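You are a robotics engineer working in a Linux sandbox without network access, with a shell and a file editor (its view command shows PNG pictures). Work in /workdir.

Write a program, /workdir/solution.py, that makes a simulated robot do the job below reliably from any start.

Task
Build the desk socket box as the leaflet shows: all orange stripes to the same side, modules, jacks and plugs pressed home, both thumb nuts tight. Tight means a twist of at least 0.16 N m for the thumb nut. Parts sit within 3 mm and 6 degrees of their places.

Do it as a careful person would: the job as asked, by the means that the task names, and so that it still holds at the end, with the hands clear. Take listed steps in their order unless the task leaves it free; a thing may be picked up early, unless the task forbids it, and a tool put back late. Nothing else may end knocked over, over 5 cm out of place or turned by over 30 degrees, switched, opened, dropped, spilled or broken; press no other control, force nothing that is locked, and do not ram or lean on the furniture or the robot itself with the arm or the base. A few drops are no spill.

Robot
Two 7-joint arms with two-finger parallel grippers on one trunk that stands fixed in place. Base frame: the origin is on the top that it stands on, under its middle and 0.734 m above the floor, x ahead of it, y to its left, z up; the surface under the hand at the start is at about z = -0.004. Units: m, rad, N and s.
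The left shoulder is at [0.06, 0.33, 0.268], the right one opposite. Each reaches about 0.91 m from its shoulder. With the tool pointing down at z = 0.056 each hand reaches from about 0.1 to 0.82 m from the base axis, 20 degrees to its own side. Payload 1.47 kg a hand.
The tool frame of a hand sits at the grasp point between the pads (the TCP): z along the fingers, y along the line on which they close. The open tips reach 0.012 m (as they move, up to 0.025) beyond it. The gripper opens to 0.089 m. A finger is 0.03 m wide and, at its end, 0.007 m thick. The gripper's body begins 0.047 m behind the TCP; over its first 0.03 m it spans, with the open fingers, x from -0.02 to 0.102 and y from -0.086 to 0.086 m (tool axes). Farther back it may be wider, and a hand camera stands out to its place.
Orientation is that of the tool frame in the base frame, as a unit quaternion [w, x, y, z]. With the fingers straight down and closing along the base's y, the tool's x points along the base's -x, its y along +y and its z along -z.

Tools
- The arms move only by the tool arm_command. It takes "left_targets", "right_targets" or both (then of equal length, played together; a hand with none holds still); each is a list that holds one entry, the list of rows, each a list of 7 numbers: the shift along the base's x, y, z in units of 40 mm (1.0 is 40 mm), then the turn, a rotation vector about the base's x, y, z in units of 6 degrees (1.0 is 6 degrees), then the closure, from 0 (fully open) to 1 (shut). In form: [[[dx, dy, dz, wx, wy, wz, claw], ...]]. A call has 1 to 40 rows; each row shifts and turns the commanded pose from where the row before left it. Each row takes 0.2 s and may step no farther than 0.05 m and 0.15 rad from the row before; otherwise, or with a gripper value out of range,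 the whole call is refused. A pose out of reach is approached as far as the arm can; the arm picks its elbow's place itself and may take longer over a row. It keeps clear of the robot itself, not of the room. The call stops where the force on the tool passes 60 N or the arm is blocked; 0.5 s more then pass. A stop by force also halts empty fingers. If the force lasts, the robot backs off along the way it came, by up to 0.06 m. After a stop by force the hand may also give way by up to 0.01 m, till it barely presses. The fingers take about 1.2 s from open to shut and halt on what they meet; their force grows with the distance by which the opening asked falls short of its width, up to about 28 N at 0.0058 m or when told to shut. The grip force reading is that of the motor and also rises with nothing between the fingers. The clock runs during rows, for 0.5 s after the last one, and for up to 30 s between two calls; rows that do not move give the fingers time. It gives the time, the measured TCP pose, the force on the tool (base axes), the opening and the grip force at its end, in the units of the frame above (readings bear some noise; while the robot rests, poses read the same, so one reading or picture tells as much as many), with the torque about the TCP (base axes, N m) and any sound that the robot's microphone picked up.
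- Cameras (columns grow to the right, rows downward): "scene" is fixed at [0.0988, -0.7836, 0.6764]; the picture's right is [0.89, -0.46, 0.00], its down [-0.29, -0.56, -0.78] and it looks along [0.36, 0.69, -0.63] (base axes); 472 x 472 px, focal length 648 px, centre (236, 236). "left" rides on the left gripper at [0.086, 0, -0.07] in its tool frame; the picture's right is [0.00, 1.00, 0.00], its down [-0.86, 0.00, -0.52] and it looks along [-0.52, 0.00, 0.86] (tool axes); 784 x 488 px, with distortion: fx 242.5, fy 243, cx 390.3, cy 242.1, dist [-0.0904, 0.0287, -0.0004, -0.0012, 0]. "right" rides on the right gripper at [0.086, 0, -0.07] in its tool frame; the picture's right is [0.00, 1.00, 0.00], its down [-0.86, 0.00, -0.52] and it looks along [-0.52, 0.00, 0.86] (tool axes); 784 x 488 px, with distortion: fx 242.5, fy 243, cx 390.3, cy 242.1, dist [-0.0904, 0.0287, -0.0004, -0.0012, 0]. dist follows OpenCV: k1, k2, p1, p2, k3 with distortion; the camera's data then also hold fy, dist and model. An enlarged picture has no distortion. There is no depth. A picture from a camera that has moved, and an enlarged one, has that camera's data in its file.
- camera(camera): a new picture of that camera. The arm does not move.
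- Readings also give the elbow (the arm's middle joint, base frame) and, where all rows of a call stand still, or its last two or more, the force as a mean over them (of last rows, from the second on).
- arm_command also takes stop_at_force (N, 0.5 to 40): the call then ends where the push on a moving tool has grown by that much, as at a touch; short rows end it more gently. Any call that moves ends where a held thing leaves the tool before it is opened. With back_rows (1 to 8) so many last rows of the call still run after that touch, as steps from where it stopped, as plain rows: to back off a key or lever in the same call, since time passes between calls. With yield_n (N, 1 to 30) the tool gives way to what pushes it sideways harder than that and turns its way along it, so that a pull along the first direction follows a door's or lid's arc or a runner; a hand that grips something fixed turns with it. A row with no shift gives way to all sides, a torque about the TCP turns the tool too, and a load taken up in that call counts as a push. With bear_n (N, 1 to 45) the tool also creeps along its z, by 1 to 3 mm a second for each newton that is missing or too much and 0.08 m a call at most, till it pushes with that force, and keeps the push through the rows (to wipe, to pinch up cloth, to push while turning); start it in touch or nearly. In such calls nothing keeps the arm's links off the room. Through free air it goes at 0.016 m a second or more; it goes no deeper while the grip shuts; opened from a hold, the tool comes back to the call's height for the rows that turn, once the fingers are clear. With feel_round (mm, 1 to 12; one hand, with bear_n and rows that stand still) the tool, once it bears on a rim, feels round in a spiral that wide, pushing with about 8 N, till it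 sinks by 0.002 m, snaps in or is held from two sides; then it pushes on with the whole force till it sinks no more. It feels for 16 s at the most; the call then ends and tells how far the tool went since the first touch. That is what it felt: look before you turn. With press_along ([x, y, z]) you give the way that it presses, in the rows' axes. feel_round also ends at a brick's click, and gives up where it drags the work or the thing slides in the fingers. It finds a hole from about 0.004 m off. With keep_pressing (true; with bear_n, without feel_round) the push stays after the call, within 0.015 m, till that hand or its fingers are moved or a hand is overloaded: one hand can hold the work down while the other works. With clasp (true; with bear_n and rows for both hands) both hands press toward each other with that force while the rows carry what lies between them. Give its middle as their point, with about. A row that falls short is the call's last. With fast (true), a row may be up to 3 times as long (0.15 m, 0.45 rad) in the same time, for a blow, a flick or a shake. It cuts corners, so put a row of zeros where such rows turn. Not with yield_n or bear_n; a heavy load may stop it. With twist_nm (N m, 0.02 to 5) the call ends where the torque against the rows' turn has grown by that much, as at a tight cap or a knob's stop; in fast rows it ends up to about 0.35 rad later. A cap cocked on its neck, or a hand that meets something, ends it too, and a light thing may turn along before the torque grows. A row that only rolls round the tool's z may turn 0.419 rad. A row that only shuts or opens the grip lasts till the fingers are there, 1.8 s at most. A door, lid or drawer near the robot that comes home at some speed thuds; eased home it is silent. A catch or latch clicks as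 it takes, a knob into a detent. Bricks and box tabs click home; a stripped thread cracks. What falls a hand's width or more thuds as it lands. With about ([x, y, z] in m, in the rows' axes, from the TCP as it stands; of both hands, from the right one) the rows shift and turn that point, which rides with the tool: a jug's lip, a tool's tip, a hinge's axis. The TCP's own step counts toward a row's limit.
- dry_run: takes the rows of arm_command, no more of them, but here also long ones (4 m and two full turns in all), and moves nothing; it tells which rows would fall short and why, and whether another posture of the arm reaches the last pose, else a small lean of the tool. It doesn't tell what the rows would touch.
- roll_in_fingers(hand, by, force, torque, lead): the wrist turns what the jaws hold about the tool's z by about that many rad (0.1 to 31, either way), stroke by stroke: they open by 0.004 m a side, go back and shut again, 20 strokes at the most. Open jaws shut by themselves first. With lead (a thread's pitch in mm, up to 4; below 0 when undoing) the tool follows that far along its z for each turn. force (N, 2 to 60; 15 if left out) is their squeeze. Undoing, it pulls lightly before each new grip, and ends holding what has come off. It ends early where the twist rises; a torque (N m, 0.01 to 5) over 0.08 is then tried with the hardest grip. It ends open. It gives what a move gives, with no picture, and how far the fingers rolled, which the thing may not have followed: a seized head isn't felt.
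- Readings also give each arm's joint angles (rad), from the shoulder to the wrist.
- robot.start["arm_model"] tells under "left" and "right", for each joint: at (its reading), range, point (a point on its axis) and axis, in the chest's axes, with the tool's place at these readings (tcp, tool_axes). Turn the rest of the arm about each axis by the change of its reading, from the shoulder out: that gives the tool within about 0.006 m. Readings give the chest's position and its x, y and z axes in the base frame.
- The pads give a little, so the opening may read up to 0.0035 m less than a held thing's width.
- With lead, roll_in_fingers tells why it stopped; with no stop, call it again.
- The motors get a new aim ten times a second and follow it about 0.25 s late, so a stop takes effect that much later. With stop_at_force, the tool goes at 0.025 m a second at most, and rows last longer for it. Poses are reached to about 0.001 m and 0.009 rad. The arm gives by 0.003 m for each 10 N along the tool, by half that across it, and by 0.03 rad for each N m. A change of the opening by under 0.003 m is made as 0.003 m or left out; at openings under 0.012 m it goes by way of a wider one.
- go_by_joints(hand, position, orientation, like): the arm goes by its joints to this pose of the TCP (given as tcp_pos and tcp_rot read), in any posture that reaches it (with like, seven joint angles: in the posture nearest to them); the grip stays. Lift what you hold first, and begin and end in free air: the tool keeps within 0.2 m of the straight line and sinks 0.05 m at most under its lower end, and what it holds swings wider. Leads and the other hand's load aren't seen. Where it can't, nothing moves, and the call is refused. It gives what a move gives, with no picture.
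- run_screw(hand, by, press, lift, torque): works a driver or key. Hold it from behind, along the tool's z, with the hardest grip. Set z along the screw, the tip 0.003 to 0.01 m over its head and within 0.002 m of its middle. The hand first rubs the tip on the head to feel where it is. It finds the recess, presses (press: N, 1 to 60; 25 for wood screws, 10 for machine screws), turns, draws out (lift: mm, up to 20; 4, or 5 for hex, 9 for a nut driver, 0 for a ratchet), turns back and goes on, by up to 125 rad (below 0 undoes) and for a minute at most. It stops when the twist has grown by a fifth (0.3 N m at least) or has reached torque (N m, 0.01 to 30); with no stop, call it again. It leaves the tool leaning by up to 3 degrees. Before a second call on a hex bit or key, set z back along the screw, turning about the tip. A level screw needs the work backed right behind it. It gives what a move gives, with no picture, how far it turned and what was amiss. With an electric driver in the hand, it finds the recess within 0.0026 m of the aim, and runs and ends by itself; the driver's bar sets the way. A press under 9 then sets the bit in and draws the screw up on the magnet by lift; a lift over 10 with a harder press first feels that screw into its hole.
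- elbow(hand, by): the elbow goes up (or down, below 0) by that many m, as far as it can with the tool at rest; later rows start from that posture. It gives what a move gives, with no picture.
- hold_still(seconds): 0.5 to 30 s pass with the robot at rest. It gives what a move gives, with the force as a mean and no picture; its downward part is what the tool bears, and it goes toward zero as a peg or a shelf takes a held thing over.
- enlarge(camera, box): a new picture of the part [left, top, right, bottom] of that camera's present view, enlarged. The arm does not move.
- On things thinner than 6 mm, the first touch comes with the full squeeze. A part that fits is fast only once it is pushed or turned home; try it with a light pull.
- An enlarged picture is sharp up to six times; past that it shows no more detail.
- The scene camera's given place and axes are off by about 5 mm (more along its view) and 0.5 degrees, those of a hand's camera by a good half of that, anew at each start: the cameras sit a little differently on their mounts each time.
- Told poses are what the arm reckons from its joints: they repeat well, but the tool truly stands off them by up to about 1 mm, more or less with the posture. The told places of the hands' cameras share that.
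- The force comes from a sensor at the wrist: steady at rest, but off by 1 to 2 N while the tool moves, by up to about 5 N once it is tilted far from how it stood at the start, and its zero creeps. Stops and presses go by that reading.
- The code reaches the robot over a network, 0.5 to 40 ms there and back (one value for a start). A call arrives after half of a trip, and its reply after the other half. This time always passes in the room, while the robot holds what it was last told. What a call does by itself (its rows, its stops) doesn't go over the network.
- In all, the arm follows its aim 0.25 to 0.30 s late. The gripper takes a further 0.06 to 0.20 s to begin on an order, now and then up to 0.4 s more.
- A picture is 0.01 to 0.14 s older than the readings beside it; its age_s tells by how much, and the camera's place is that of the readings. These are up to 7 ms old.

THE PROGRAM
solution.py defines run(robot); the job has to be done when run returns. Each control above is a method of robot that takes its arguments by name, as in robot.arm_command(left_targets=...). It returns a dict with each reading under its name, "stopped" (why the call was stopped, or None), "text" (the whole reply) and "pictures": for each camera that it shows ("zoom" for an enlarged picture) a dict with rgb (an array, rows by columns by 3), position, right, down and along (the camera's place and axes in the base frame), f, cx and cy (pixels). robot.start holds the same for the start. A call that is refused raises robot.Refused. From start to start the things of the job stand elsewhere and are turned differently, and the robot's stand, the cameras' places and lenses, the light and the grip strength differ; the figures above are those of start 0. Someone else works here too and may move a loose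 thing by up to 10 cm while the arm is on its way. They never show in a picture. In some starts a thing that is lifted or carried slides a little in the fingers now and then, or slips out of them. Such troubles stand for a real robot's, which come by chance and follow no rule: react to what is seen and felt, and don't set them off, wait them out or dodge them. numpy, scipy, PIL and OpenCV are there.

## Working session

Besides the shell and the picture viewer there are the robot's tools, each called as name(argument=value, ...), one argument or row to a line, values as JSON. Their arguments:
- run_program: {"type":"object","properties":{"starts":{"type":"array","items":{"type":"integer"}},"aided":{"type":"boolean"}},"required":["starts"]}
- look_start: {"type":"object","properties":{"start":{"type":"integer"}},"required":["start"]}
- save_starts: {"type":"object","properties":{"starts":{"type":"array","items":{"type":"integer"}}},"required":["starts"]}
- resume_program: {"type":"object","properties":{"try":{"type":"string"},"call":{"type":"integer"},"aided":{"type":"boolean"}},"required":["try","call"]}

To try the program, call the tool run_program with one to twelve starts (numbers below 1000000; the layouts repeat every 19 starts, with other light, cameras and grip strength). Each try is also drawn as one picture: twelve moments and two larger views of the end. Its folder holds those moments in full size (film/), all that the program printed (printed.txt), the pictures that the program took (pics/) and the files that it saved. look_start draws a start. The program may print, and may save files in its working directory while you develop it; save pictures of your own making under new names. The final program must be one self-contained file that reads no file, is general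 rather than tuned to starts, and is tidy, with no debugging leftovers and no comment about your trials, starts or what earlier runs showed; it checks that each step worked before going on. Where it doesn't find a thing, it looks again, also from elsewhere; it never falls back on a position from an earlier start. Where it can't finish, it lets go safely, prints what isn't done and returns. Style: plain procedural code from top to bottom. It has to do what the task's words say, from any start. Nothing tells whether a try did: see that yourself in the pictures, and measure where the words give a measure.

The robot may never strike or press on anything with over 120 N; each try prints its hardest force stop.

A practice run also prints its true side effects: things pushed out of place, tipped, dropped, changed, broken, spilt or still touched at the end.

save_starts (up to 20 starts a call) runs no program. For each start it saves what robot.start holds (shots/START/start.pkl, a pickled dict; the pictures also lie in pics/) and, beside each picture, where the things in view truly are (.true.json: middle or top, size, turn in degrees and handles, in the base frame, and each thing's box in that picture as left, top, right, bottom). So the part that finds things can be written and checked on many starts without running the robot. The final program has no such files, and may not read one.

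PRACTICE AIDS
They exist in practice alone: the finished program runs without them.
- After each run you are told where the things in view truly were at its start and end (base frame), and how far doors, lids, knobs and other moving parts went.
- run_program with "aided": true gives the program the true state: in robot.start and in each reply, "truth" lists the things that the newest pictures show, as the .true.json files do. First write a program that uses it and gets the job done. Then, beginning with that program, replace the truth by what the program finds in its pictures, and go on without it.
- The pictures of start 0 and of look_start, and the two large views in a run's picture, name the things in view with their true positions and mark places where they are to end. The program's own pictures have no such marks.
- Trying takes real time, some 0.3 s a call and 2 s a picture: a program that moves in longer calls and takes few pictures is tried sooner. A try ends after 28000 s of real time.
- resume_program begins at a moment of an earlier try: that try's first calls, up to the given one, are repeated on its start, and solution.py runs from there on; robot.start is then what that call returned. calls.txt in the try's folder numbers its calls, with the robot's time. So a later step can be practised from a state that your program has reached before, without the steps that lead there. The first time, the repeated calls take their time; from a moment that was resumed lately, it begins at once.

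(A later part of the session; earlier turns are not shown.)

```bash
cd /workdir && cat src/60_find.py src/62_fallen.py
```

```text
# ---------------------------------------------------------------- finding things in a picture

HUES = dict(red=(359, 17), orange=(21, 13), wood=(33, 12), yellow=(45, 14), brass=(42, 14), green=(115, 45), blue=(222, 24), purple=(272, 26))
WORK_AREA = np.array([(-0.04, -0.82), (0.76, 0.82)])
SURE = 0.5  # the least rating of a true sighting
RESTING = np.array([10 * MM, 10 * MM, 0.7 * MM, 0.7 * DEG, 0.7 * DEG, 20 * DEG])  # how free a pose on the desk is


def ramp(value, zero, one):
    return np.clip((value - zero) / (one - zero), 0, 1)


def screen_off(cell, view, *ignore):
    """Tells the view what may hide things in it."""
    arm = view["arm"]
    screens = [(view["tool"], box) for box in hand_screens(view["width"])]
    screens += [(t, box + np.array([[-1], [1]]) * 0.8 * margin * (margin > 0.02)) for t, box, margin in solids(cell, *ignore)]
    if arm.held and arm.held not in ignore:
        screens += [(view["tool"] @ arm.in_hand, box) for box in arm.held.shape["boxes"]]
    set_screens(view, screens)


def open_desk(cell, view):
    """At a quarter of the picture's size: where it shows nothing that is known."""
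    rows, columns = view["levels"][2].shape[:2]
    points = onto_level(view, 4.0 * np.stack(np.meshgrid(np.arange(columns), np.arange(rows)), -1).reshape(-1, 2), cell.desk)
    inside = ((points[:, :2] > WORK_AREA[0]) & (points[:, :2] < WORK_AREA[1])).all(1) & (room_at(points, backdrop(cell)) > 0)
    return (inside & unscreened(view, points, 2 * MM)).reshape(rows, columns)


def judge_paints(cell, view, *ignore):
    """Adds to the view, for each paint, how much each pixel looks like it, and what but the ignored may hide things."""
    screen_off(cell, view)
    small = view["levels"][2]
    plain = open_desk(cell, view) & (small.min(2) > 0.8 * small.max(2))
    hue, tint, light = cv2.split(cv2.cvtColor(view["levels"][0] / 255, cv2.COLOR_RGB2HSV))
    light = light * 255 / np.median(small.max(2)[plain] if plain.sum() > 300 else small.max(2))
    like = {paint: np.exp(-(((hue - at + 180) % 360 - 180) / width) ** 4) * ramp(tint, 0.14, 0.28) for paint, (at, width) in HUES.items()}
    like["desk"] = like["steel"] = like["pin"] = dull = ramp(tint, 0.36, 0.2)
    like["hole"] = ramp(light, 0.85, 0.55)
    like["black"] = like["hole"] * ramp(tint * light, 0.25, 0.15)
    like["white"] = dull * ramp(light, 0.95, 1.35)
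    like["grey"] = dull * ramp(light, 0.35, 0.6) * ramp(light, 1.7, 1.35)
    like["print"] = ramp(cv2.dilate(cv2.morphologyEx(light, cv2.MORPH_BLACKHAT, np.ones((9, 9))) / (light + 0.5), np.ones((45, 45))), 0.06, 0.14)
    view["like"] = np.array([like[paint] for paint in PAINT], np.float32)
    screen_off(cell, view, *ignore)


def likeness(view, paints, pixels):
    column, row = (np.minimum(np.maximum(pixels[..., i] + 0.5, 0), view["size"][i] - 1).astype(int) for i in (0, 1))
    return view["like"][paints, row, column]


def facing(view, points, normals):
    """How much of each bit of surface the camera sees; faces in the light count most."""
    return np.maximum((unit(view["camera"][:3, 3] - points) * normals).sum(-1), 0) * (0.6 + 0.4 * normals[..., 2])


def in_sight(view, shape, t):
    """The share of a shape's near side that is in the picture and unhidden, and how well its paints agree there."""
    skin = shape["skin"]
    points = apply(t, skin["points"])
    weight = skin["areas"] * facing(view, points, skin["normals"] @ t[:3, :3].T)
    weight *= ~hidden(points, view["camera"][:3, 3], t, shape["boxes"], -0.4 * MM)
    seen = weight * visible_points(view, shape, t, points)
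    if not seen.any():
        return 0.0, 0.0
    area = np.bincount(skin["paints"], seen)
    agreed = np.bincount(skin["paints"], seen * likeness(view, skin["paints"], project(view, points)))
    return seen.sum() / weight.sum(), (agreed / np.sqrt(area + 1e-12)).sum() / np.sqrt(area).sum()


def rated_fit(view, shape, guess, span, trust=0.0):
    """A shape's fitted pose and its rating from 0 to 1, by its edges and, the less it is trusted to be there, its paints."""
    t, share = fit_pose(view, shape, guess, span, np.maximum(RESTING, span))
    sight, agreement = in_sight(view, shape, t)
    return share * (trust + (1 - trust) * agreement) * min(1, sight / 0.7), t


def patches_of(view, paint):
    """The outlines of the patches of a paint, by a loose and by a strict measure."""
    masks = [(view["like"][list(PAINT).index(paint)] > least).astype(np.uint8) for least in (0.45, 0.95)]
    return [contour for mask in masks
            for contour in cv2.findContours(cv2.morphologyEx(mask, cv2.MORPH_CLOSE, np.ones((5, 5))), cv2.RETR_EXTERNAL, cv2.CHAIN_APPROX_SIMPLE)[0]]


def long_guesses(view, paint, z, reach, side):
    """Poses of a long thing whose edge at y = side, from -reach to reach, borders a patch of this paint; with that patch."""
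    for contour in patches_of(view, paint):
        ring = onto_level(view, cv2.approxPolyDP(contour, 3, True)[:, 0].astype(float), z)
        for a, b in zip(ring, np.roll(ring, -1, 0)):
            if 0.08 < np.linalg.norm(b - a) < 2.2 * reach:
                along = unit(b - a)
                axes = np.column_stack([along, np.cross(Z, along), Z])
                on_line = (ring[np.abs((ring - a) @ axes[:, 1]) < 8 * MM] - a) @ along
                for end, s in ((a + on_line.min() * along, -1), (a + on_line.max() * along, 1)):
                    if unscreened(view, end + s * 0.015 * along[None])[0]:
                        yield pose(axes, end - axes @ (s * reach, side, 0)), contour


def covered(view, shape, t, contour):
    """The share of a patch of the picture that a shape would cover."""
    patch = cv2.drawContours(np.zeros(view["size"][::-1], np.uint8), [contour], 0, 1, -1)
    pixels = np.argwhere(patch)[::1 + int(patch.sum()) // 500, ::-1].astype(float)
    return hidden(onto_level(view, pixels, t[2, 3] - 0.01), view["camera"][:3, 3], t, shape["boxes"], 3 * MM).mean()


def find_long(cell, view, thing):
    """Looks for the housing, the stand or the leaflet, which faces the robot from behind the work."""
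    paint, height, reach, side, lean = dict(housing=("orange", DECK * MM, 0.145, -0.029, 0), stand=("wood", 0.027, 0.095, -0.025, 0),
                                            leaflet=("white", 0.002, 0.211, 0, LEAFLET_LEAN))[thing.name]
    screen_off(cell, view, thing)
    lift = 1 * MM if cell.housing.rating == 1 else 12 * MM
    span, sigma = (10 * MM, 10 * MM, lift, 0, 0, 2.5 * DEG), (0.02, 0.02, lift, 0.003, 0.003, 0.1)
    best, shape = (0.0, None), assembly(cell) if thing is cell.housing else thing.shape
    for guess, contour in long_guesses(view, paint, cell.desk + height, reach, side):
        guess = shifted(guess, -Z * height) @ pose(turn(-X * lean))
        if in_sight(view, shape, guess)[1] > 0.4 and (not lean or guess[1, 0] < -0.8 and guess[0, 3] > 0.38):
            t, share = fit_pose(view, shape, guess, span, sigma)
            sight, agreement = in_sight(view, shape, t)
            rating = share * agreement * min(1, sight / 0.4) * (agreement if lean else covered(view, shape, t, contour))
            best = max(best, (rating, t), key=lambda found: found[0])
    log("  long", thing.name, best[0])  # dev
    if best[0] > max(0.4, thing.rating):
        thing.rating, thing.pose = best


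def spots_of(cell, view, free, paint):
    """Places on the desk where the unexplained part of the picture shows a blob of this paint."""
    like = cv2.resize(view["like"][list(PAINT).index(paint)], free.shape[::-1], interpolation=cv2.INTER_AREA) * free
    middle = onto_level(view, view["size"][None] / 2, cell.desk)
    scale = view["f"] / 4 / apply(inverse(view["camera"]), middle)[0, 2]
    if paint in ("black", "white"):
        like -= cv2.morphologyEx(like, cv2.MORPH_OPEN, np.ones((2 * int(scale * 0.04) + 1,) * 2))
    blurred = cv2.GaussianBlur(like, (0, 0), scale * dict(black=7, white=7, orange=2).get(paint, 4) * MM)
    size = 2 * int(scale * 0.012) + 3
    rows, columns = np.nonzero((blurred == cv2.dilate(blurred, np.ones((size, size)))) & (blurred > 0.4))
    order = np.argsort(-blurred[rows, columns])[:12]
    return 4.0 * np.column_stack([columns, rows])[order]


def rough_poses(view, shape, rests, pixel, ground):
    """The few poses near a pixel, resting at the height of the ground, in which a shape's paints fit the picture best."""
    skin, found = shape["sketch"], []
    spins = np.array([pose(turn(Z * yaw)) for yaw in np.arange(0, 360, 15) * DEG])
    span = 0.55 * (shape["hi"] - shape["lo"]).max()
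    steps = grid((-span, -span, 0), (span, span, 0), span / 5.5)
    for rest in rests:
        height = apply(rest, shape["middle"])[2]
        spot = onto_level(view, pixel[None], ground + height)[0]
        poses = spins @ rest
        poses[:, :3, 3] = spot - poses[:, :3, :3] @ shape["middle"]
        points = spread_over(poses, skin["points"])
        weight = skin["areas"] * facing(view, points, np.einsum("nij,bj->nbi", poses[:, :3, :3], skin["normals"]))
        used = weight.any(0)
        moves = project(view, spot + steps) - project(view, spot)
        like = likeness(view, skin["paints"][used], project(view, points[:, used])[:, None] + moves[None, :, None])
        scores = np.einsum("nsb,nb->ns", like - 0.5, weight[:, used])
        best, step = scores.max(1), scores.argmax(1)
        peaks = (best >= np.roll(best, 1)) & (best > np.roll(best, -1)) | (best == best.max())
        found += [(best[n], shifted(poses[n], steps[step[n]])) for n in np.nonzero(peaks & (best > 0.15 * weight.sum(1)))[0]]
    found.sort(key=lambda guess: -guess[0])
    return [t for score, t in found if score > 0.8 * found[0][0]][:4]


def centre_of(thing):
    return apply(thing.pose, thing.shape["middle"])


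def settled(cell, shape, t):
    """Pose t, set squarely on the desk, or into the stand, if it is nearly so."""
    down = max((t[:3, :3] @ rest[2, :3] for rest in [pose(), *shape["rests"]]), key=lambda up: up[2])
    laid = nudged(t, np.r_[0, 0, 0, np.cross(down, Z)], apply(t, shape["middle"]))
    gap = bottom_of(shape, laid) - cell.desk - IN_STAND * (shape is SHAPES["stick light"] and t[2, 2] > 0.9)
    return shifted(laid, -Z * gap) if down[2] > np.cos(5 * DEG) and abs(gap) < 5 * MM else t


def odds(name, t):
    """How far a rating counts; less where the part wouldn't lie on its usual face."""
    return 1 if abs(t[2, :3] @ KINDS[name].lies) > 0.9 and t[2, 2] > -0.9 else 0.85


def spun(shape, t, quarters):
    """Pose t, turned by quarter turns about the shape's most upright axis."""
    axis = t[:3, np.argmax(np.abs(t[2, :3]))]
    return nudged(t, np.r_[0, 0, 0, axis * quarters * np.pi / 2], apply(t, shape["boxes"][0].mean(0)))


def best_tumbled(cell, view, name, t, trust=0.0):
    """The best rating and pose of a kind of part that lies about where pose t is, on any face and turned any way."""
    shape, (x, y) = SHAPES[name], t[:2, np.argmin(np.abs(t[2, :3]))]
    pixel = project(view, apply(t, shape["middle"][None]))
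    fits = []
    for yaw, rest in itertools.product(np.arctan2(y, x) + np.arange(0, 360, 30) * DEG, shape["rests"]):
        laid = pose(turn(Z * yaw), Z * cell.desk) @ rest
        middle = apply(laid, shape["middle"])
        guess = shifted(laid, onto_level(view, pixel, middle[2])[0] - middle)
        fits.append(rated_fit(view, shape, guess, (7 * MM, 7 * MM, 0, 0, 0, 15 * DEG), trust))
    return max(fits, key=lambda fit: fit[0])


def best_turned(view, names, t, trust=0.0):
    """The best rated of these kinds of part, at pose t or quarter turns from it: rating, name and pose."""
    best = 0.0, names[0], t
    for _ in range(2):
        start = best[2]
        for name, quarters in itertools.product(names, range(4)):
            rating, fitted = rated_fit(view, SHAPES[name], spun(SHAPES[name], start, quarters), (3 * MM, 3 * MM, 0, 0, 0, 4 * DEG), trust)
            if rating > best[0] * 1.03:
                best = rating, name, fitted
        if off_by(best[2], start) < 0.05:
            break
    return best


def sunk(shape, t, boxes):
    """The share of a shape's bulk that lies inside the boxes."""
    bulk = np.vstack([grid(*box, 1.5 * shape["spacing"]) for box in shape["boxes"]])
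    return (room_at(apply(t, bulk), boxes) < -2.5 * MM).mean()


def identify(cell, view, pixel, paint):
    """What lies on the desk at a pixel of this paint: rating, name and pose."""
    best, taken = (0.0, None, None), obstacles(cell)
    names = [name for name, kind in KINDS.items() if paint in kind.paints]
    for weight in (1, 0.85):
        for name in names:
            shape = SHAPES[name]
            for guess in rough_poses(view, shape, [t for t in shape["rests"] if odds(name, t) == weight], pixel, cell.desk):
                if sunk(shape, guess, taken) < 0.3:
                    rating, t = rated_fit(view, shape, guess, (5 * MM, 5 * MM, 0, 0, 0, 10 * DEG))
                    best = max(best, (rating * weight * (sunk(shape, t, taken) < 0.1), name, t), key=lambda guess: guess[0])
        if best[0] > SURE + 0.1:
            break
    for name in {part.name for part in cell.parts if part.pose is None and part.setbacks and part.name in names}:
        if 0 < best[0] < SURE + 0.1:
            rating, t = best_tumbled(cell, view, name, pose(place=apply(best[2], SHAPES[best[1]]["middle"]) - SHAPES[name]["middle"]))
            best = max(best, (rating * (sunk(SHAPES[name], t, taken) < 0.1), name, t), key=lambda guess: guess[0])
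    if best[0] > SURE - 0.15:
        rating, name, t = best_turned(view, best[1:2], best[2])
        best = max(best, (rating * odds(name, t), name, t), key=lambda guess: guess[0])
    return best


def lose(part):
    part.last_seen, part.pose, part.rating, part.seated = centre_of(part), None, 0.0, False


def find_in_seat(cell, view, part):
    """Looks whether a missing part is in the seat that it was last brought to."""
    home, span = cell.housing.pose @ part.seat, (2 * MM, 2 * MM, 2 * MM, 0, 0, 3 * DEG)
    screen_off(cell, view)
    rating = max(rated_fit(view, part.shape, shifted(home, Z * height), span)[0] for height in np.arange(0, part.kind.guided, 3 * MM))
    log("  in seat", part.name, rating)  # dev
    if rating > SURE:
        part.pose, part.rating, part.seated = home, rating, True


def find_parts(cell, view):
    """Checks the loose parts that should be in the view, and puts a name to whatever else lies there."""
    for part in cell.parts:
        if part.pose is None and part.seat is not None and part is not view["arm"].held:
            find_in_seat(cell, view, part)
        if part.pose is None and part.setbacks and part is not view["arm"].held:
            find_perched(cell, view, part)
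    loose, seen = [part for part in cell.parts if not part.seated and part is not view["arm"].held], []
    doubtful = []
    for part in loose:
        guesses = [settled(cell, part.shape, part.pose)] if part.pose is not None else []
        if part.name == "stick light" and not guesses and cell.stand.pose is not None:
            guesses = [cell.stand.pose @ pose(place=(x, 0, cell.desk + IN_STAND - cell.stand.pose[2, 3])) for x in (-0.07, 0.07)]
        for guess in guesses:
            screen_off(cell, view, part)
            if in_sight(view, part.shape, guess)[0] > 0.7:
                rating, t = rated_fit(view, part.shape, guess, (5 * MM, 5 * MM, 0, 0, 0, 8 * DEG), 0.4 * (len(guesses) == 1))
                log("  check", part.name, rating)  # dev
                if rating > SURE:
                    part.pose, part.rating = t, rating
                    seen.append(part)
                elif len(guesses) == 1:
                    doubtful += [(part, guess)] * bool(rating > 0.6 * SURE)
                    lose(part)
    for paint in ("blue", "white", "red", "green", "purple", "yellow", "orange", "black"):
        screen_off(cell, view)
        for pixel in spots_of(cell, view, open_desk(cell, view), paint):
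            screen_off(cell, view)
            waiting = [part for part in loose if paint in KINDS[part.name].paints and part not in seen]
            if waiting and unscreened(view, onto_level(view, pixel[None], cell.desk + 3 * MM))[0]:
                rating, name, t = identify(cell, view, pixel, paint)
                log("  blob", paint, pixel, name, rating)  # dev
                part = min((part for part in waiting if part.name == name), key=lambda part: part.rating, default=None)
                if part and rating > np.clip(part.rating, SURE, 0.7):
                    part.pose, part.rating = t, rating
                    seen.append(part)
    for part, guess in doubtful:
        if part.pose is None and sunk(part.shape, guess, solids(cell, cell.stand)) < 0.1:
            part.pose = guess


def take_in(cell, view):
    """Learns what it can from a picture of the desk."""
    judge_paints(cell, view)
    if any(part.name == "stick light" and part.pose is None and part is not view["arm"].held for part in cell.parts):
        cell.stand.rating = min(cell.stand.rating, SURE)
    for thing in (cell.housing, cell.stand):
        if thing.rating < 0.6:
            find_long(cell, view, thing)
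            if thing is cell.housing and thing.pose is not None:
                cell.desk = thing.pose[2, 3]
    if cell.housing.rating == 1:
        find_parts(cell, view)


def find_leaflet(cell):
    """Looks ahead from well back, where the leaflet can't be in the way, till two pictures agree on its place."""
    leaflet, found = new_thing("leaflet", 0), []
    for y in (-0.05, 0.1, -0.2, 0.2, -0.3, 0.0):
        arm = go_and_look(cell, np.array([0.52, found[-1][1, 3] if leaflet.rating else y, 0.05]), 0.48)
        view = view_of(cell, arm, corners((0.42, -0.6, 0), (0.6, 0.6, 0.1)))
        judge_paints(cell, view)
        leaflet.rating = 0.0
        find_long(cell, view, leaflet)
        take_in(cell, view)
        if leaflet.rating and any(off_by(t, leaflet.pose) < 0.02 for t in found):
            cell.leaflet.pose = leaflet.pose
            return
        found += [leaflet.pose] * bool(leaflet.rating)
    raise Setback("can't find the leaflet")


def search(cell, wanted, looks):
    """Looks over the desk, where they most likely are, till the wanted things are found."""
    spots = grid((0.04, -0.75, 0), (0.72, 0.75, 0), 0.03) + Z * (cell.desk + 0.015)
    usual = np.exp(-(((spots[:, :2] - (0.34, -0.05)) / (0.3, 0.55)) ** 2).sum(1))
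    apart = np.linalg.norm(spots[:, None] - spots, axis=2)
    unseen = np.ones(len(spots))
    for _ in range(looks):
        missing = [thing for thing in wanted if thing.pose is None]
        if not missing:
            return
        chance = usual + sum(20 * np.exp(-((spots - thing.last_seen) ** 2).sum(1) / 0.1 ** 2) for thing in missing if thing.last_seen is not None)
        chance *= room_at(spots, obstacles(cell, *cell.parts)) > 0.01
        best = np.argmax(np.exp(-(apart / 0.15) ** 4) @ (chance * unseen))
        unseen[apart[best] < 0.15] *= 0.5
        log("search", [thing.name for thing in missing], spots[best])  # dev
        try:
            arm = go_and_look(cell, spots[best], 0.36)
        except Setback:
            continue
        view = view_of(cell, arm, spots[apart[best] < 0.2])
        take_in(cell, view)
        screen_off(cell, view, *cell.parts)
        for step in corners((-0.02, -0.02, 0), (0.02, 0.02, 0))[::2]:
            unseen[unscreened(view, spots + step)] *= 0.55


def seated_parts(cell):
    return [part for part in cell.parts if part.seated]


def move_housing(cell, t):
    cell.housing.pose = level(t)
    for part in seated_parts(cell):
        part.pose = cell.housing.pose @ part.seat


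def assembly(cell, *ignore):
    """The shape of the housing with all that sits in it."""
    shapes = [(cell.housing.shape, np.eye(4))] + [(part.shape, part.seat) for part in seated_parts(cell) if part not in ignore]
    tables = [dict(shape["edges"], **{end: apply(t, shape["edges"][end]) for end in ("a", "b")},
                   **{side: shape["edges"][side] @ t[:3, :3].T for side in ("n1", "n2")}) for shape, t in shapes]
    boxes = np.vstack([np.sort(apply(t, shape["boxes"]), 1) for shape, t in shapes])
    return dict(cell.housing.shape, boxes=boxes, spacing=5 * MM, edges={key: np.concatenate([table[key] for table in tables]) for key in tables[0]})


def measure_housing(cell):
    """Fixes the housing's pose, and with it the desk's height, once two pictures of all of it agree."""
    housing, before = cell.housing, None
    span, sigma = (8 * MM, 8 * MM, 3 * MM, 0, 0, 2 * DEG), (0.02, 0.02, 0.01, 0.003, 0.003, 0.1)
    for _ in range(4):
        arm = go_and_look(cell, apply(housing.pose, Z * 0.04), 0.3)
        view = view_of(cell, arm, apply(housing.pose, hull_points(housing.shape) * (1.3, 1, 1)))
        screen_off(cell, view, housing)
        shape = assembly(cell)
        guesses = [housing.pose @ pose(turn(Z * yaw * DEG), X * 0.012 * i) for i in range(-10, 11) for yaw in (-6, 0, 6)]
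        t, share = max((fit_pose(view, shape, guess, span, sigma) for guess in guesses), key=lambda fit: fit[1])
        log("housing", t[:3, 3] / MM, turn_between(np.eye(4), t) / DEG, share)  # dev
        if share > 0.6 and before is not None and off_by(t, before) < 4 * MM:
            move_housing(cell, line(t, before, 3)[1])
            cell.desk, housing.rating = housing.pose[2, 3], 1.0
            return take_in(cell, view)
        if share > 0.5:
            before = t
            move_housing(cell, t)
    lose(housing)
    raise Setback("the housing isn't where it seemed to be")


# ---------------------------------------------------------------- finding a part that has fallen and may lie any way

BEARINGS = 8  # how many directions of edges are told apart
SIDES = np.array([turn(Z * 2.4 * i) @ (np.sqrt(1 - z * z), 0, z) for i, z in enumerate(np.linspace(-0.995, 0.995, 170))])


def cue_maps(view, zoom):
    """The picture, shrunk: how much each pixel looks like an edge of each bearing, and then like each paint."""
    rgb, *likes = (cv2.resize(image, None, fx=zoom, fy=zoom, interpolation=cv2.INTER_AREA) for image in (view["levels"][0], *view["like"]))
    light = 4 * (cv2.blur(rgb.mean(2), (5, 5))[..., None] + 15)
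    right, down = cv2.Sobel(rgb, -1, 1, 0) / light, cv2.Sobel(rgb, -1, 0, 1) / light
    slopes = np.array([np.linalg.norm(right * np.cos(a) + down * np.sin(a), axis=2) for a in np.arange(BEARINGS) * np.pi / BEARINGS])
    slopes = np.maximum(slopes - np.roll(slopes, BEARINGS // 2, 0), 0)
    edges = [cv2.dilate(np.float32(slope / (slope + 0.2)), np.ones((3, 3))) for slope in slopes]
    return np.array([cv2.GaussianBlur(edge, (0, 0), 0.8) - 0.5 * cv2.blur(edge, (11, 11)) for edge in edges] + likes)


def stencils(view, shape, place):
    """For many ways in which a shape could lie at a place: its pose, and for its edges and its paints their pixels, cues and weights."""
    sight, skin = unit(view["camera"][:3, 3] - place), shape["sketch"]
    clear = dict(view, frames=np.zeros((0, 2, 2)), centre=view["centre"] + 5000, size=view["size"] + 10000)
    for side in SIDES:
        axes = Rotation.align_vectors([sight], [side])[0].as_matrix()
        t = pose(axes, place - axes @ shape["middle"])
        rim = edge_samples(clear, shape, t, place, 2.5 * shape["spacing"])
        along = rim["points"] + 1e-4 * np.cross(sight, unit(rim["rates"][:, :3]))
        weight = skin["areas"] * np.maximum(skin["normals"] @ side, 0) * visible_points(clear, shape, t, apply(t, skin["points"]))
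        for angle in np.arange(0, 360, 15) * DEG:
            spin = nudged(np.eye(4), np.r_[0, 0, 0, sight * angle], place)
            pixels = project(view, apply(spin, rim["points"]))
            x, y = (project(view, apply(spin, along)) - pixels).T
            yield (spin @ t, (pixels, np.rint(np.arctan2(x, -y) / np.pi * BEARINGS).astype(int) % BEARINGS, rim["weight"]),
                   (project(view, apply(spin @ t, skin["points"][weight > 0])), BEARINGS + skin["paints"][weight > 0], weight[weight > 0]))


def any_poses(view, shape, place, reach):
    """The poses, within a reach of a place and turned any way, in which a shape's edges and paints fit the picture best."""
    scale = view["f"] / apply(inverse(view["camera"]), place)[2]
    zoom = min(1, 36 / scale / np.linalg.norm(shape["hi"] - shape["lo"]))
    steps, margin = int(reach * scale * zoom), 200
    maps = np.pad(cue_maps(view, zoom), ((0, 0), (margin, margin), (margin, margin)))
    windows, found = np.lib.stride_tricks.sliding_window_view(maps, (2 * steps + 1,) * 2, (1, 2)), []

    def agreement(pixels, cues, weights):
        columns, rows = np.clip((pixels + 0.5) * zoom + margin - steps, 0, np.array(windows.shape[2:0:-1]) - 1).astype(int).T
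        return np.tensordot(np.float32(weights / weights.sum()), windows[cues, rows, columns], 1)

    for t, edges, paints in stencils(view, shape, place):
        scores = agreement(*edges) * (0.5 + agreement(*paints))
        step = np.array(np.unravel_index(np.argmax(scores), scores.shape))[::-1] - steps
        found.append((scores.max(), shifted(t, onto_level(view, project(view, place[None]) + step / zoom, place[2])[0] - place)))
    return [t for _, t in sorted(found, key=lambda guess: -guess[0])[:60]]


def joint_fit(views, shape, guess, eye):
    """The rating and the pose of a shape in several pictures, from a guess whose distance from the eye is unsure."""
    ray, sigma = unit(apply(guess, shape["middle"]) - eye), np.array([10 * MM] * 3 + [10 * DEG] * 3)
    fits = [polish_pose(views, [shape] * len(views), t, shape["middle"], sigma, t, shape["spacing"], np.array([3, 2, 1.4, 1]) * MM)
            for t in shifted([guess] * 7, np.arange(-18, 19, 6)[:, None] * MM * ray)]
    t = max(fits, key=lambda fit: fit[1])[0]
    ratings = sorted(rated_fit(view, shape, t, (0.6 * MM, 0.6 * MM, 0, 0, 0, 0))[0] for view in views)
    return np.sqrt(ratings[-2] * np.mean(ratings)), t


def best_perched(cell, views, part, places):
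    """The best rating and pose of a part that lies on or against something near one of some places."""
    shape, taken, best = part.shape, solids(cell), (0.0, None)
    for view, place in itertools.product(views, places):
        fits = [rated_fit(view, shape, guess, (4 * MM, 4 * MM, 8 * MM, 10 * DEG, 10 * DEG, 10 * DEG)) for guess in any_poses(view, shape, place, 0.065)]
        tried = []
        for rating, guess in sorted(fits, key=lambda fit: -fit[0]):
            if rating > max(0.45, 0.9 * best[0]) and all(off_by(guess, other) > 0.025 for other in tried):
                tried.append(guess)
                rating, t = joint_fit(views, shape, guess, view["camera"][:3, 3])
                if bottom_of(shape, t) > cell.desk - 3 * MM and sunk(shape, t, taken) < 0.5:
                    best = max(best, (rating, t), key=lambda fit: fit[0])
    return best


def find_fallen(cell, part):
    """Looks from several sides whether a missing part lies on the housing, or leans on something where it was last seen."""
    on_housing = apply(cell.housing.pose, np.array([(x, 0, 0.06) for x in (-0.15, -0.05, 0.05, 0.15)]))
    for places in (on_housing, np.array([(*part.last_seen[:2], cell.desk + 0.018)])):
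        region = (places[:, None] + corners((-0.05, -0.05, 0), (0.05, 0.05, 0))).reshape(-1, 3)
        views = [view_of(cell, go_and_look(cell, places.mean(0), 0.3), region) for _ in range(3)]
        for view in views:
            judge_paints(cell, view)
        rating, t = best_perched(cell, views, part, places)
        log("  perched", part.name, rating, *([] if t is None else [apply(inverse(cell.housing.pose) @ t, part.shape["middle"]) / MM, t[2, :3]]))  # dev
        if rating > SURE:
            part.pose, part.rating = t, rating
            return
```

```bash
cd /workdir && cat src/80_handle.py
```

```text
# ---------------------------------------------------------------- picking up and putting down

def around(shape, t, margin):
    return apply(t, corners(shape["lo"] - margin, shape["hi"] + margin))


def descend(cell, arm, target, force, slowly=6 * MM):
    """Moves the tool over the target and, in the plane of its pads, down to it, the last bit slowly, or till it touches something."""
    up = (Z - target[2, 1] * target[:3, 1]) / (1 - target[2, 1] ** 2)
    over = shifted(target, up * max(arm.tool[2, 3] - target[2, 3] - 2 * MM, 0))
    near = shifted(target, up * min(slowly, over[2, 3] - target[2, 3]))
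    rows = rows_through(arm.tool, [over, near], arm.opening, 5 * MM) + rows_through(near, [target], arm.opening, 1.5 * MM)
    return command(cell, arm, rows, stop_at_force=force)


def rise(cell, arm, height):
    return glide(cell, arm, shifted(arm.tool, Z * min(height, 6 * MM)), shifted(arm.tool, Z * height), stride=0.015)


def nearest_alike(part, t, wanted):
    """Pose t, or one in which the part looks the same, nearest to the wanted pose."""
    return min(alike(part, t), key=lambda other: off_by(other, wanted))


def closest_fit(cell, view, part):
    """The pose of a part in a close picture; it may lie on another face than it seemed, or lean on something."""
    guess = settled(cell, part.shape, part.pose)
    if guess is part.pose:
        rating, t = best_perched(cell, view, part, [centre_of(part)], 0.012)
        log("  perched close", rating, *([] if t is None else [apply(inverse(cell.housing.pose) @ t, part.shape["middle"]) / MM, t[2, :3]]))  # dev
        if rating > SURE + 0.1:
            return settled(cell, part.shape, t)
    t = rated_fit(view, part.shape, guess, (3 * MM, 3 * MM, 1 * MM, 0, 0, 5 * DEG))[1]
    rating, _, t = best_turned(view, [part.name], t, 0.5)
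    if rating < 0.78:
        better, tumbled = best_tumbled(cell, view, part.name, t, 0.5)
        if better * odds(part.name, tumbled) > rating * odds(part.name, t) + 0.05:
            rating, t = better, tumbled
    better, leaning = rated_fit(view, part.shape, t, (3 * MM, 3 * MM, 3 * MM, 8 * DEG, 8 * DEG, 5 * DEG), 0.5)
    return leaning if better > rating + 0.2 and bottom_of(part.shape, leaning) > cell.desk - 3 * MM else t


def of_like_paint(view, part, t):
    """Those of a part's name and its family's whose paints agree with the picture about best."""
    names = [part.name] + [name for family in (MODULES, JACKS) if part.name in family for name in family if name != part.name]
    agreed = [max(in_sight(view, SHAPES[name], spun(part.shape, t, quarters))[1] for quarters in range(4)) for name in names]
    return [name for name, agreement in zip(names, agreed) if agreement > max(agreed) - 0.13]


def inspect(cell, arm, part):
    """Looks closely at a part on the desk and at its surroundings; it has to be there, and be what it seemed."""
    middle = centre_of(part)
    take_in(cell, view_of(cell, arm, middle + corners((-0.07, -0.07, 0), (0.07, 0.07, 0))))
    if part.pose is None or np.linalg.norm(centre_of(part) - middle) > 0.02:
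        raise Setback("the %s isn't where it was" % part.name)
    view = view_of(cell, arm, around(part.shape, part.pose, 8 * MM))
    judge_paints(cell, view, part)
    t = closest_fit(cell, view, part)
    rating, name, t = best_turned(view, of_like_paint(view, part, t), t, 0.5)
    log("inspect", part.name, "->", name, rating, rating, rating, (t[:3, 3] - part.pose[:3, 3]) / MM, turn_between(part.pose, t) / DEG)  # dev
    if name != part.name or rating < 0.8 * SURE:
        lose(part)
        for other in cell.parts:
            if other.name == name and not other.seated and rating > SURE:
                other.pose, other.rating = t, rating
        raise Setback("the %s isn't what it seemed" % part.name)
    part.pose, part.rating = t, rating


def look_at_load(cell, arm, trust=0.15, least=0.4):
    """Finds how the held part sits in the fingers; it counts as having slid only where that fits the picture better by the trust in the hold."""
    part, middle = arm.held, apply(arm.in_hand, arm.held.shape["middle"])
    view = view_of(cell, arm, around(part.shape, arm.tool @ arm.in_hand, 8 * MM))
    view["camera"] = arm.camera
    set_screens(view, [(np.eye(4), box) for box in hand_screens(arm.width)])
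    span = np.array([4 * MM, 0.8 * MM, 4 * MM, 1.5 * DEG, 6 * DEG, 1.5 * DEG])
    t, share = fit_pose(view, part.shape, arm.in_hand, 0.3 * span, (0.15 * MM, 0.1 * MM, 0.15 * MM, 0.2 * DEG, 0.2 * DEG, 0.1 * DEG))
    shifts = [(0, 0), (0, 7), (-6, 3), (6, 3)] + [(0, -7), (0, 14), (0, 21), (-7, 11), (7, 11)] * (share < 0.5)
    angles = [-11, 0, 11] + [-33, -22, 22, 33] * (share < 0.5)
    slides = [np.array([x * MM, 0, z * MM, 0, angle * DEG, 0]) for x, z in shifts for angle in angles]
    slid, better = max((fit_pose(view, part.shape, nudged(arm.in_hand, slide, middle), span, 0.4 * span) for slide in slides),
                       key=lambda fit: fit[1] - 3 * off_by(fit[0], t))
    log("load", part.name, share, (apply(t, part.shape["middle"]) - middle) / MM, turn_between(arm.in_hand, t) / DEG, "or", better, (apply(slid, part.shape["middle"]) - middle) / MM, turn_between(arm.in_hand, slid)[1] / DEG)  # dev
    if better > share + trust + 3 * off_by(slid, t):
        log("SLID")  # dev
        t, share = slid, better
    if share < least:
        raise Setback("can't see how the %s sits in the fingers" % part.name)
    arm.in_hand = nearest_alike(part, t, arm.in_hand)


def pick(cell, part, move):
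    """Takes a part from the desk by the planned grasp."""
    arm, tool = move.arm, move.start @ move.grasp
    lowest = heights(tool[None], np.array([move.width]))[0]
    reach(cell, arm, shifted(tool, Z * (max(top_of(part.shape, part.pose) + 0.012, cell.desk + 0.048) - lowest)), move.width + SPARE)
    inspect(cell, arm, part)
    start = nearest_alike(part, part.pose, move.start)
    tool = start @ move.grasp
    if off_by(start, move.start) > 0.035 or hand_gaps(tool[None], move.width + SPARE, obstacles(cell, part))[0] < -1 * MM:
        raise Setback("the %s needs another grasp" % part.name)
    arrived(arm, descend(cell, arm, tool, 6), tool, 3.5 * MM)
    set_opening(cell, arm, 0)
    log("gripped", part.name, arm.width / MM, "of", move.width / MM, "off", (arm.tool[:3, 3] - tool[:3, 3]) / MM, turn_between(tool, arm.tool) / DEG, arm.force, DEV["reply"][arm.hand + "_grip_force"])  # dev
    if not -4.5 * MM < arm.width - move.width < 1.5 * MM:
        lose(part)
        raise Setback("the fingers missed the %s" % part.name)
    arm.held, arm.in_hand, arm.grip_width = part, inverse(arm.tool) @ start, arm.width
    arm.in_hand = nudged(arm.in_hand, np.r_[0, -apply(arm.in_hand, move.grasp[:3, 3])[1], 0, np.cross(arm.in_hand[:3, :3] @ move.grasp[:3, 1], Y)], np.zeros(3))
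    lose(part)
    if rise(cell, arm, 0.05)["stopped"]:
        raise Setback("the %s didn't come up" % part.name)
    look_at_load(cell, arm)


def let_go(cell, arm, spare):
    """Opens the fingers by a little and draws them up off the part, which stays as it is."""
    part = arm.held
    part.pose, part.rating, arm.held = arm.tool @ arm.in_hand, SURE, None
    set_opening(cell, arm, min(arm.width + 1.5 * MM + spare, WIDEST))
    rise(cell, arm, max(top_of(part.shape, part.pose) + 0.012 - heights(arm.tool[None], np.array([arm.width]))[0], 0.012))


def put_down(cell, arm, spot):
    """Sets the held part down on the desk in this pose."""
    part = arm.held
    reach(cell, arm, shifted(spot, Z * 0.05) @ inverse(arm.in_hand))
    look_at_load(cell, arm, least=0)
    take_in(cell, view_of(cell, arm, apply(spot, part.shape["middle"]) + corners((-0.06, -0.06, 0), (0.06, 0.06, 0))))
    tool, boxes = spot @ inverse(arm.in_hand), solids(cell)
    if min(hand_gaps(tool[None], arm.width + SPARE, boxes)[0], load_gaps(tool[None], part.shape, arm.in_hand, boxes)[0]) < -1 * MM:
        raise Setback("there is no room to put the %s down" % part.name)
    for force in (3, 5):
        if arm.tool[2, 3] > tool[2, 3] + 3 * MM:
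            descend(cell, arm, shifted(tool, -Z * 3 * MM), force, 7 * MM)
    log("put down", part.name, (arm.tool[2, 3] - tool[2, 3]) / MM, arm.force)  # dev
    if arm.tool[2, 3] > tool[2, 3] + 0.021:
        raise Setback("something lies where the %s was to be put down" % part.name)
    let_go(cell, arm, SPARE)
    part.pose = shifted(part.pose, Z * (cell.desk - bottom_of(part.shape, part.pose)))


# ---------------------------------------------------------------- seating and pressing

FIRMEST = 47  # N, more than any push fit takes
SEATING = 14  # N, enough to push a part that has snapped in right down


def look_at_seat(cell, arm, seat, *ignore):
    """Fixes the housing's pose from a close picture of what is round a seat."""
    housing, middle = cell.housing, seat[:3, 3] * (1, 1, 0) + Z * 0.05
    at_end = abs(middle[0]) > 0.15
    view = view_of(cell, arm, apply(housing.pose, middle + corners((-0.04, -0.036, -0.05 * at_end), (0.04, 0.036, 0))))
    screen_off(cell, view, housing)
    shape, guess = dict(assembly(cell, *ignore), middle=middle, spacing=2.5 * MM), shifted(housing.pose, Z * (cell.desk - housing.pose[2, 3]))
    span, sigma = (5 * MM, 5 * MM, 0.7 * MM, 0, 0, 1.5 * DEG), (4 * MM, 4 * MM, 0.4 * MM, 0, 0, 1 * DEG)
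    t, share = fit_pose(view, shape, guess, span, sigma)
    for step in SPREAD[1:25] * (0.012, 0.012, 0, 0, 0, 3 * DEG) if share < 0.7 else []:
        other, better = fit_pose(view, shape, nudged(guess, step, apply(guess, middle)), span, sigma)
        if better > share + 0.03:
            t, share = other, better
    log("seat seen", share, (apply(t, middle) - apply(guess, middle)) / MM, turn_between(housing.pose, t)[2] / DEG)  # dev
    if share < 0.4:
        raise Setback("the housing isn't where it was")
    move_housing(cell, t)
    return view


def over_seat(cell, arm, seat, height):
    """The pose of the tool that holds its part this high over the seat."""
    return shifted(cell.housing.pose @ seat, Z * height) @ inverse(arm.in_hand)


def height_over(cell, arm, seat):
    return (arm.tool @ arm.in_hand)[2, 3] - (cell.housing.pose @ seat)[2, 3]


def line_up(cell, arm, seat, trust):
    """Brings the held part just over where it enters, checking both by sight."""
    entry = arm.held.kind.entry
    reach(cell, arm, over_seat(cell, arm, seat, entry + 0.014))
    for _ in range(3):
        look_at_load(cell, arm, trust)
        look_at_seat(cell, arm, seat)
        if off_by(arm.tool, over_seat(cell, arm, seat, entry + 0.014)) < 3.5 * MM:
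            break
        travel(cell, arm, over_seat(cell, arm, seat, entry + 0.014))
    room = hand_gaps(over_seat(cell, arm, seat, arm.held.kind.proud)[None], arm.width + 3 * MM, obstacles(cell))[0]
    if room < -1.5 * MM:
        raise Setback("the %s sits badly in the fingers" % arm.held.name)
    glide(cell, arm, *[over_seat(cell, arm, seat, entry + height) for height in (9 * MM, 3.5 * MM)], stride=2 * MM, stop_at_force=8)


def insert(cell, arm, seat):
    """Lowers the held part into its seat, feeling for the hole where it meets a rim; tells whether it may be let go."""
    kind, unloaded = arm.held.kind, arm.force
    log("lined up", (inverse(cell.housing.pose @ seat) @ arm.tool @ arm.in_hand)[:3, 3] / MM, turn_between(cell.housing.pose @ seat, arm.tool @ arm.in_hand) / DEG, "lean", np.arccos(-arm.tool[2, 2]) / DEG)  # dev
    stages = [(0, kind.entry + 1.5 * MM), (0, kind.entry - 4 * MM), (0, kind.proud)]
    if arm.held.name == "end cap":  # drawn outward against its stud, it gets past the housing's edge
        stages[2:2] = [(2 * MM, kind.entry - 6 * MM), (2 * MM, kind.entry - 13 * MM)]
    glide(cell, arm, *[over_seat(cell, arm, seat @ pose(place=X * out), height) for out, height in stages], stride=1.6 * MM, stop_at_force=12)
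    log("inserted", (inverse(cell.housing.pose @ seat) @ arm.tool @ arm.in_hand)[:3, 3] / MM, arm.force)  # dev
    for force, rim in ((14, np.inf), (20, 0.78 * kind.entry), (26, kind.entry - 11 * MM)):
        height = height_over(cell, arm, seat)
        if height < kind.guided or "snap" in cell.heard:
            break
        if height > rim:
            stay(cell, arm, 3, bear_n=10, feel_round=3, press_along=[0, 0, -1])
            log("felt", (inverse(cell.housing.pose @ seat) @ arm.tool @ arm.in_hand)[:3, 3] / MM, arm.force)  # dev
        else:
            nudge(cell, arm, Z * (kind.proud - height - 0.4 * MM * (force - 10)), 1.6 * MM, stop_at_force=force)
            log("pushed", (inverse(cell.housing.pose @ seat) @ arm.tool @ arm.in_hand)[:3, 3] / MM, arm.force)  # dev
    if height_over(cell, arm, seat) > kind.guided and "snap" not in cell.heard:
        return False
    if arm.held.name == "stick light":  # it is too slim to stand under a finger tip
        push_home(cell, arm, unloaded, SEATING)
        arm.in_hand = inverse(arm.tool) @ cell.housing.pose @ seat
    return True


def press_poses(part):
    """Poses of the tool whose finger tips stand on a point of a part's top; on the switch they stand either side of the rocker."""
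    width, yaws = (0.028, (90, 270)) if part.name == "switch module" else (0.0, range(0, 360, 30))
    stances = [(0, 0), (0, -6), (0, 6)] + [(lean, -12.5 * np.sign(lean)) for lean in (-40, -30, -20, -10, 10, 20, 30)]
    found = [(pose(turn(Z * yaw * DEG) @ DOWN @ turn(Y * lean * DEG), Z * 3.5 * MM) @ pose(place=(-x * MM, 0, 3.5 * MM - tip_of(width))),
              width, 0.01 * x ** 2 + 0.5 * (yaw % 90 > 0)) for yaw in yaws for lean, x in stances]
    poses, widths, flaws = map(np.array, zip(*found))
    return Record(poses=poses, widths=widths, flaws=flaws, groups=np.arange(len(poses)))


def plan_press(cell, part, tops):
    """The arm, the tool's pose and the opening that best press on a part's top, which may go on through some more poses."""
    presses = press_poses(part)
    costs = hold_costs(cell, part, tops, presses, 0, 2 * MM).max(0) + presses.flaws + part.setbacks * cell.dice.random(len(presses.poses))
    costs += [[3 * off_by(arm.tool, tops[0] @ t) for t in presses.poses] for arm in cell.arms]
    side, best = np.unravel_index(np.argmin(costs), costs.shape)
    if np.isinf(costs[side, best]):
        raise Setback("found no way to press the %s" % part.name)
    return cell.arms[side], tops[0] @ presses.poses[best], presses.widths[best]


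def push_home(cell, arm, unloaded, enough):
    """Pushes down harder and harder, till the part has snapped in and bears enough or the force is spent, and eases off.
    The arm gives outward under the load, so it is steered back all the while."""
    start, pushed = arm.tool[:3, 3], np.zeros(3)
    inward = unit((arm.shoulder - start) * (1, 1, 0))
    for _ in range(12):
        force = arm.force - unloaded
        if force[2] > (enough if "snap" in cell.heard else FIRMEST) or arm.tool[2, 3] < start[2] - 0.018:
            break
        step = (start - arm.tool[:3, 3] + force * 0.5 * MM) * (1, 1, 0) + (0.2 * inward - Z) * 4.5 * MM
        if arm.opening:  # loaded fingers are left as they stand
            arm.opening = arm.width
        stopped = nudge(cell, arm, step, 1.3 * MM)["stopped"]
        log("pressed", (arm.tool[:3, 3] - start) / MM, arm.force - unloaded, arm.width / MM, pushed / MM, pushed @ inward / MM)  # dev
        pushed = np.zeros(3) if stopped else pushed + step
        if stopped:
            break
    nudge(cell, arm, Z * 4 * MM * (not arm.held) + Z * (arm.tool[2, 3] - start[2]) - pushed, 6 * MM)


def press(cell, part):
    """Presses a part home with the finger tips, and then feels that it has stayed down."""
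    top = part.shape["boxes"][part.kind.grip, 1, 2] if part.name in MODULES else part.shape["hi"][2]
    arm, tool, opening = plan_press(cell, part, shifted(cell.housing.pose @ part.seat, Z * top)[None])
    reach(cell, arm, shifted(tool, Z * (part.kind.entry + 4 * MM)), opening)
    unloaded = arm.force
    for pushes in range(4):
        descend(cell, arm, shifted(tool, -Z * 6 * MM), 4, 0.016)
        proud = arm.tool[2, 3] - tool[2, 3]
        log("press touch", (arm.tool[:3, 3] - tool[:3, 3]) / MM, arm.force - unloaded)  # dev
        part.home = -3 * MM < proud < (1.2 + 0.6 * pushes) * MM if "snap" in cell.heard else pushes > 1 and abs(proud) < 1 * MM
        if part.home or proud < -3 * MM or pushes == 3:
            break
        push_home(cell, arm, unloaded, SEATING * (pushes + 1))
    rise(cell, arm, 0.02)
    if proud < -3 * MM:
        lose(part)
    if not part.home:
        raise Setback("the %s isn't home" % part.name)
```

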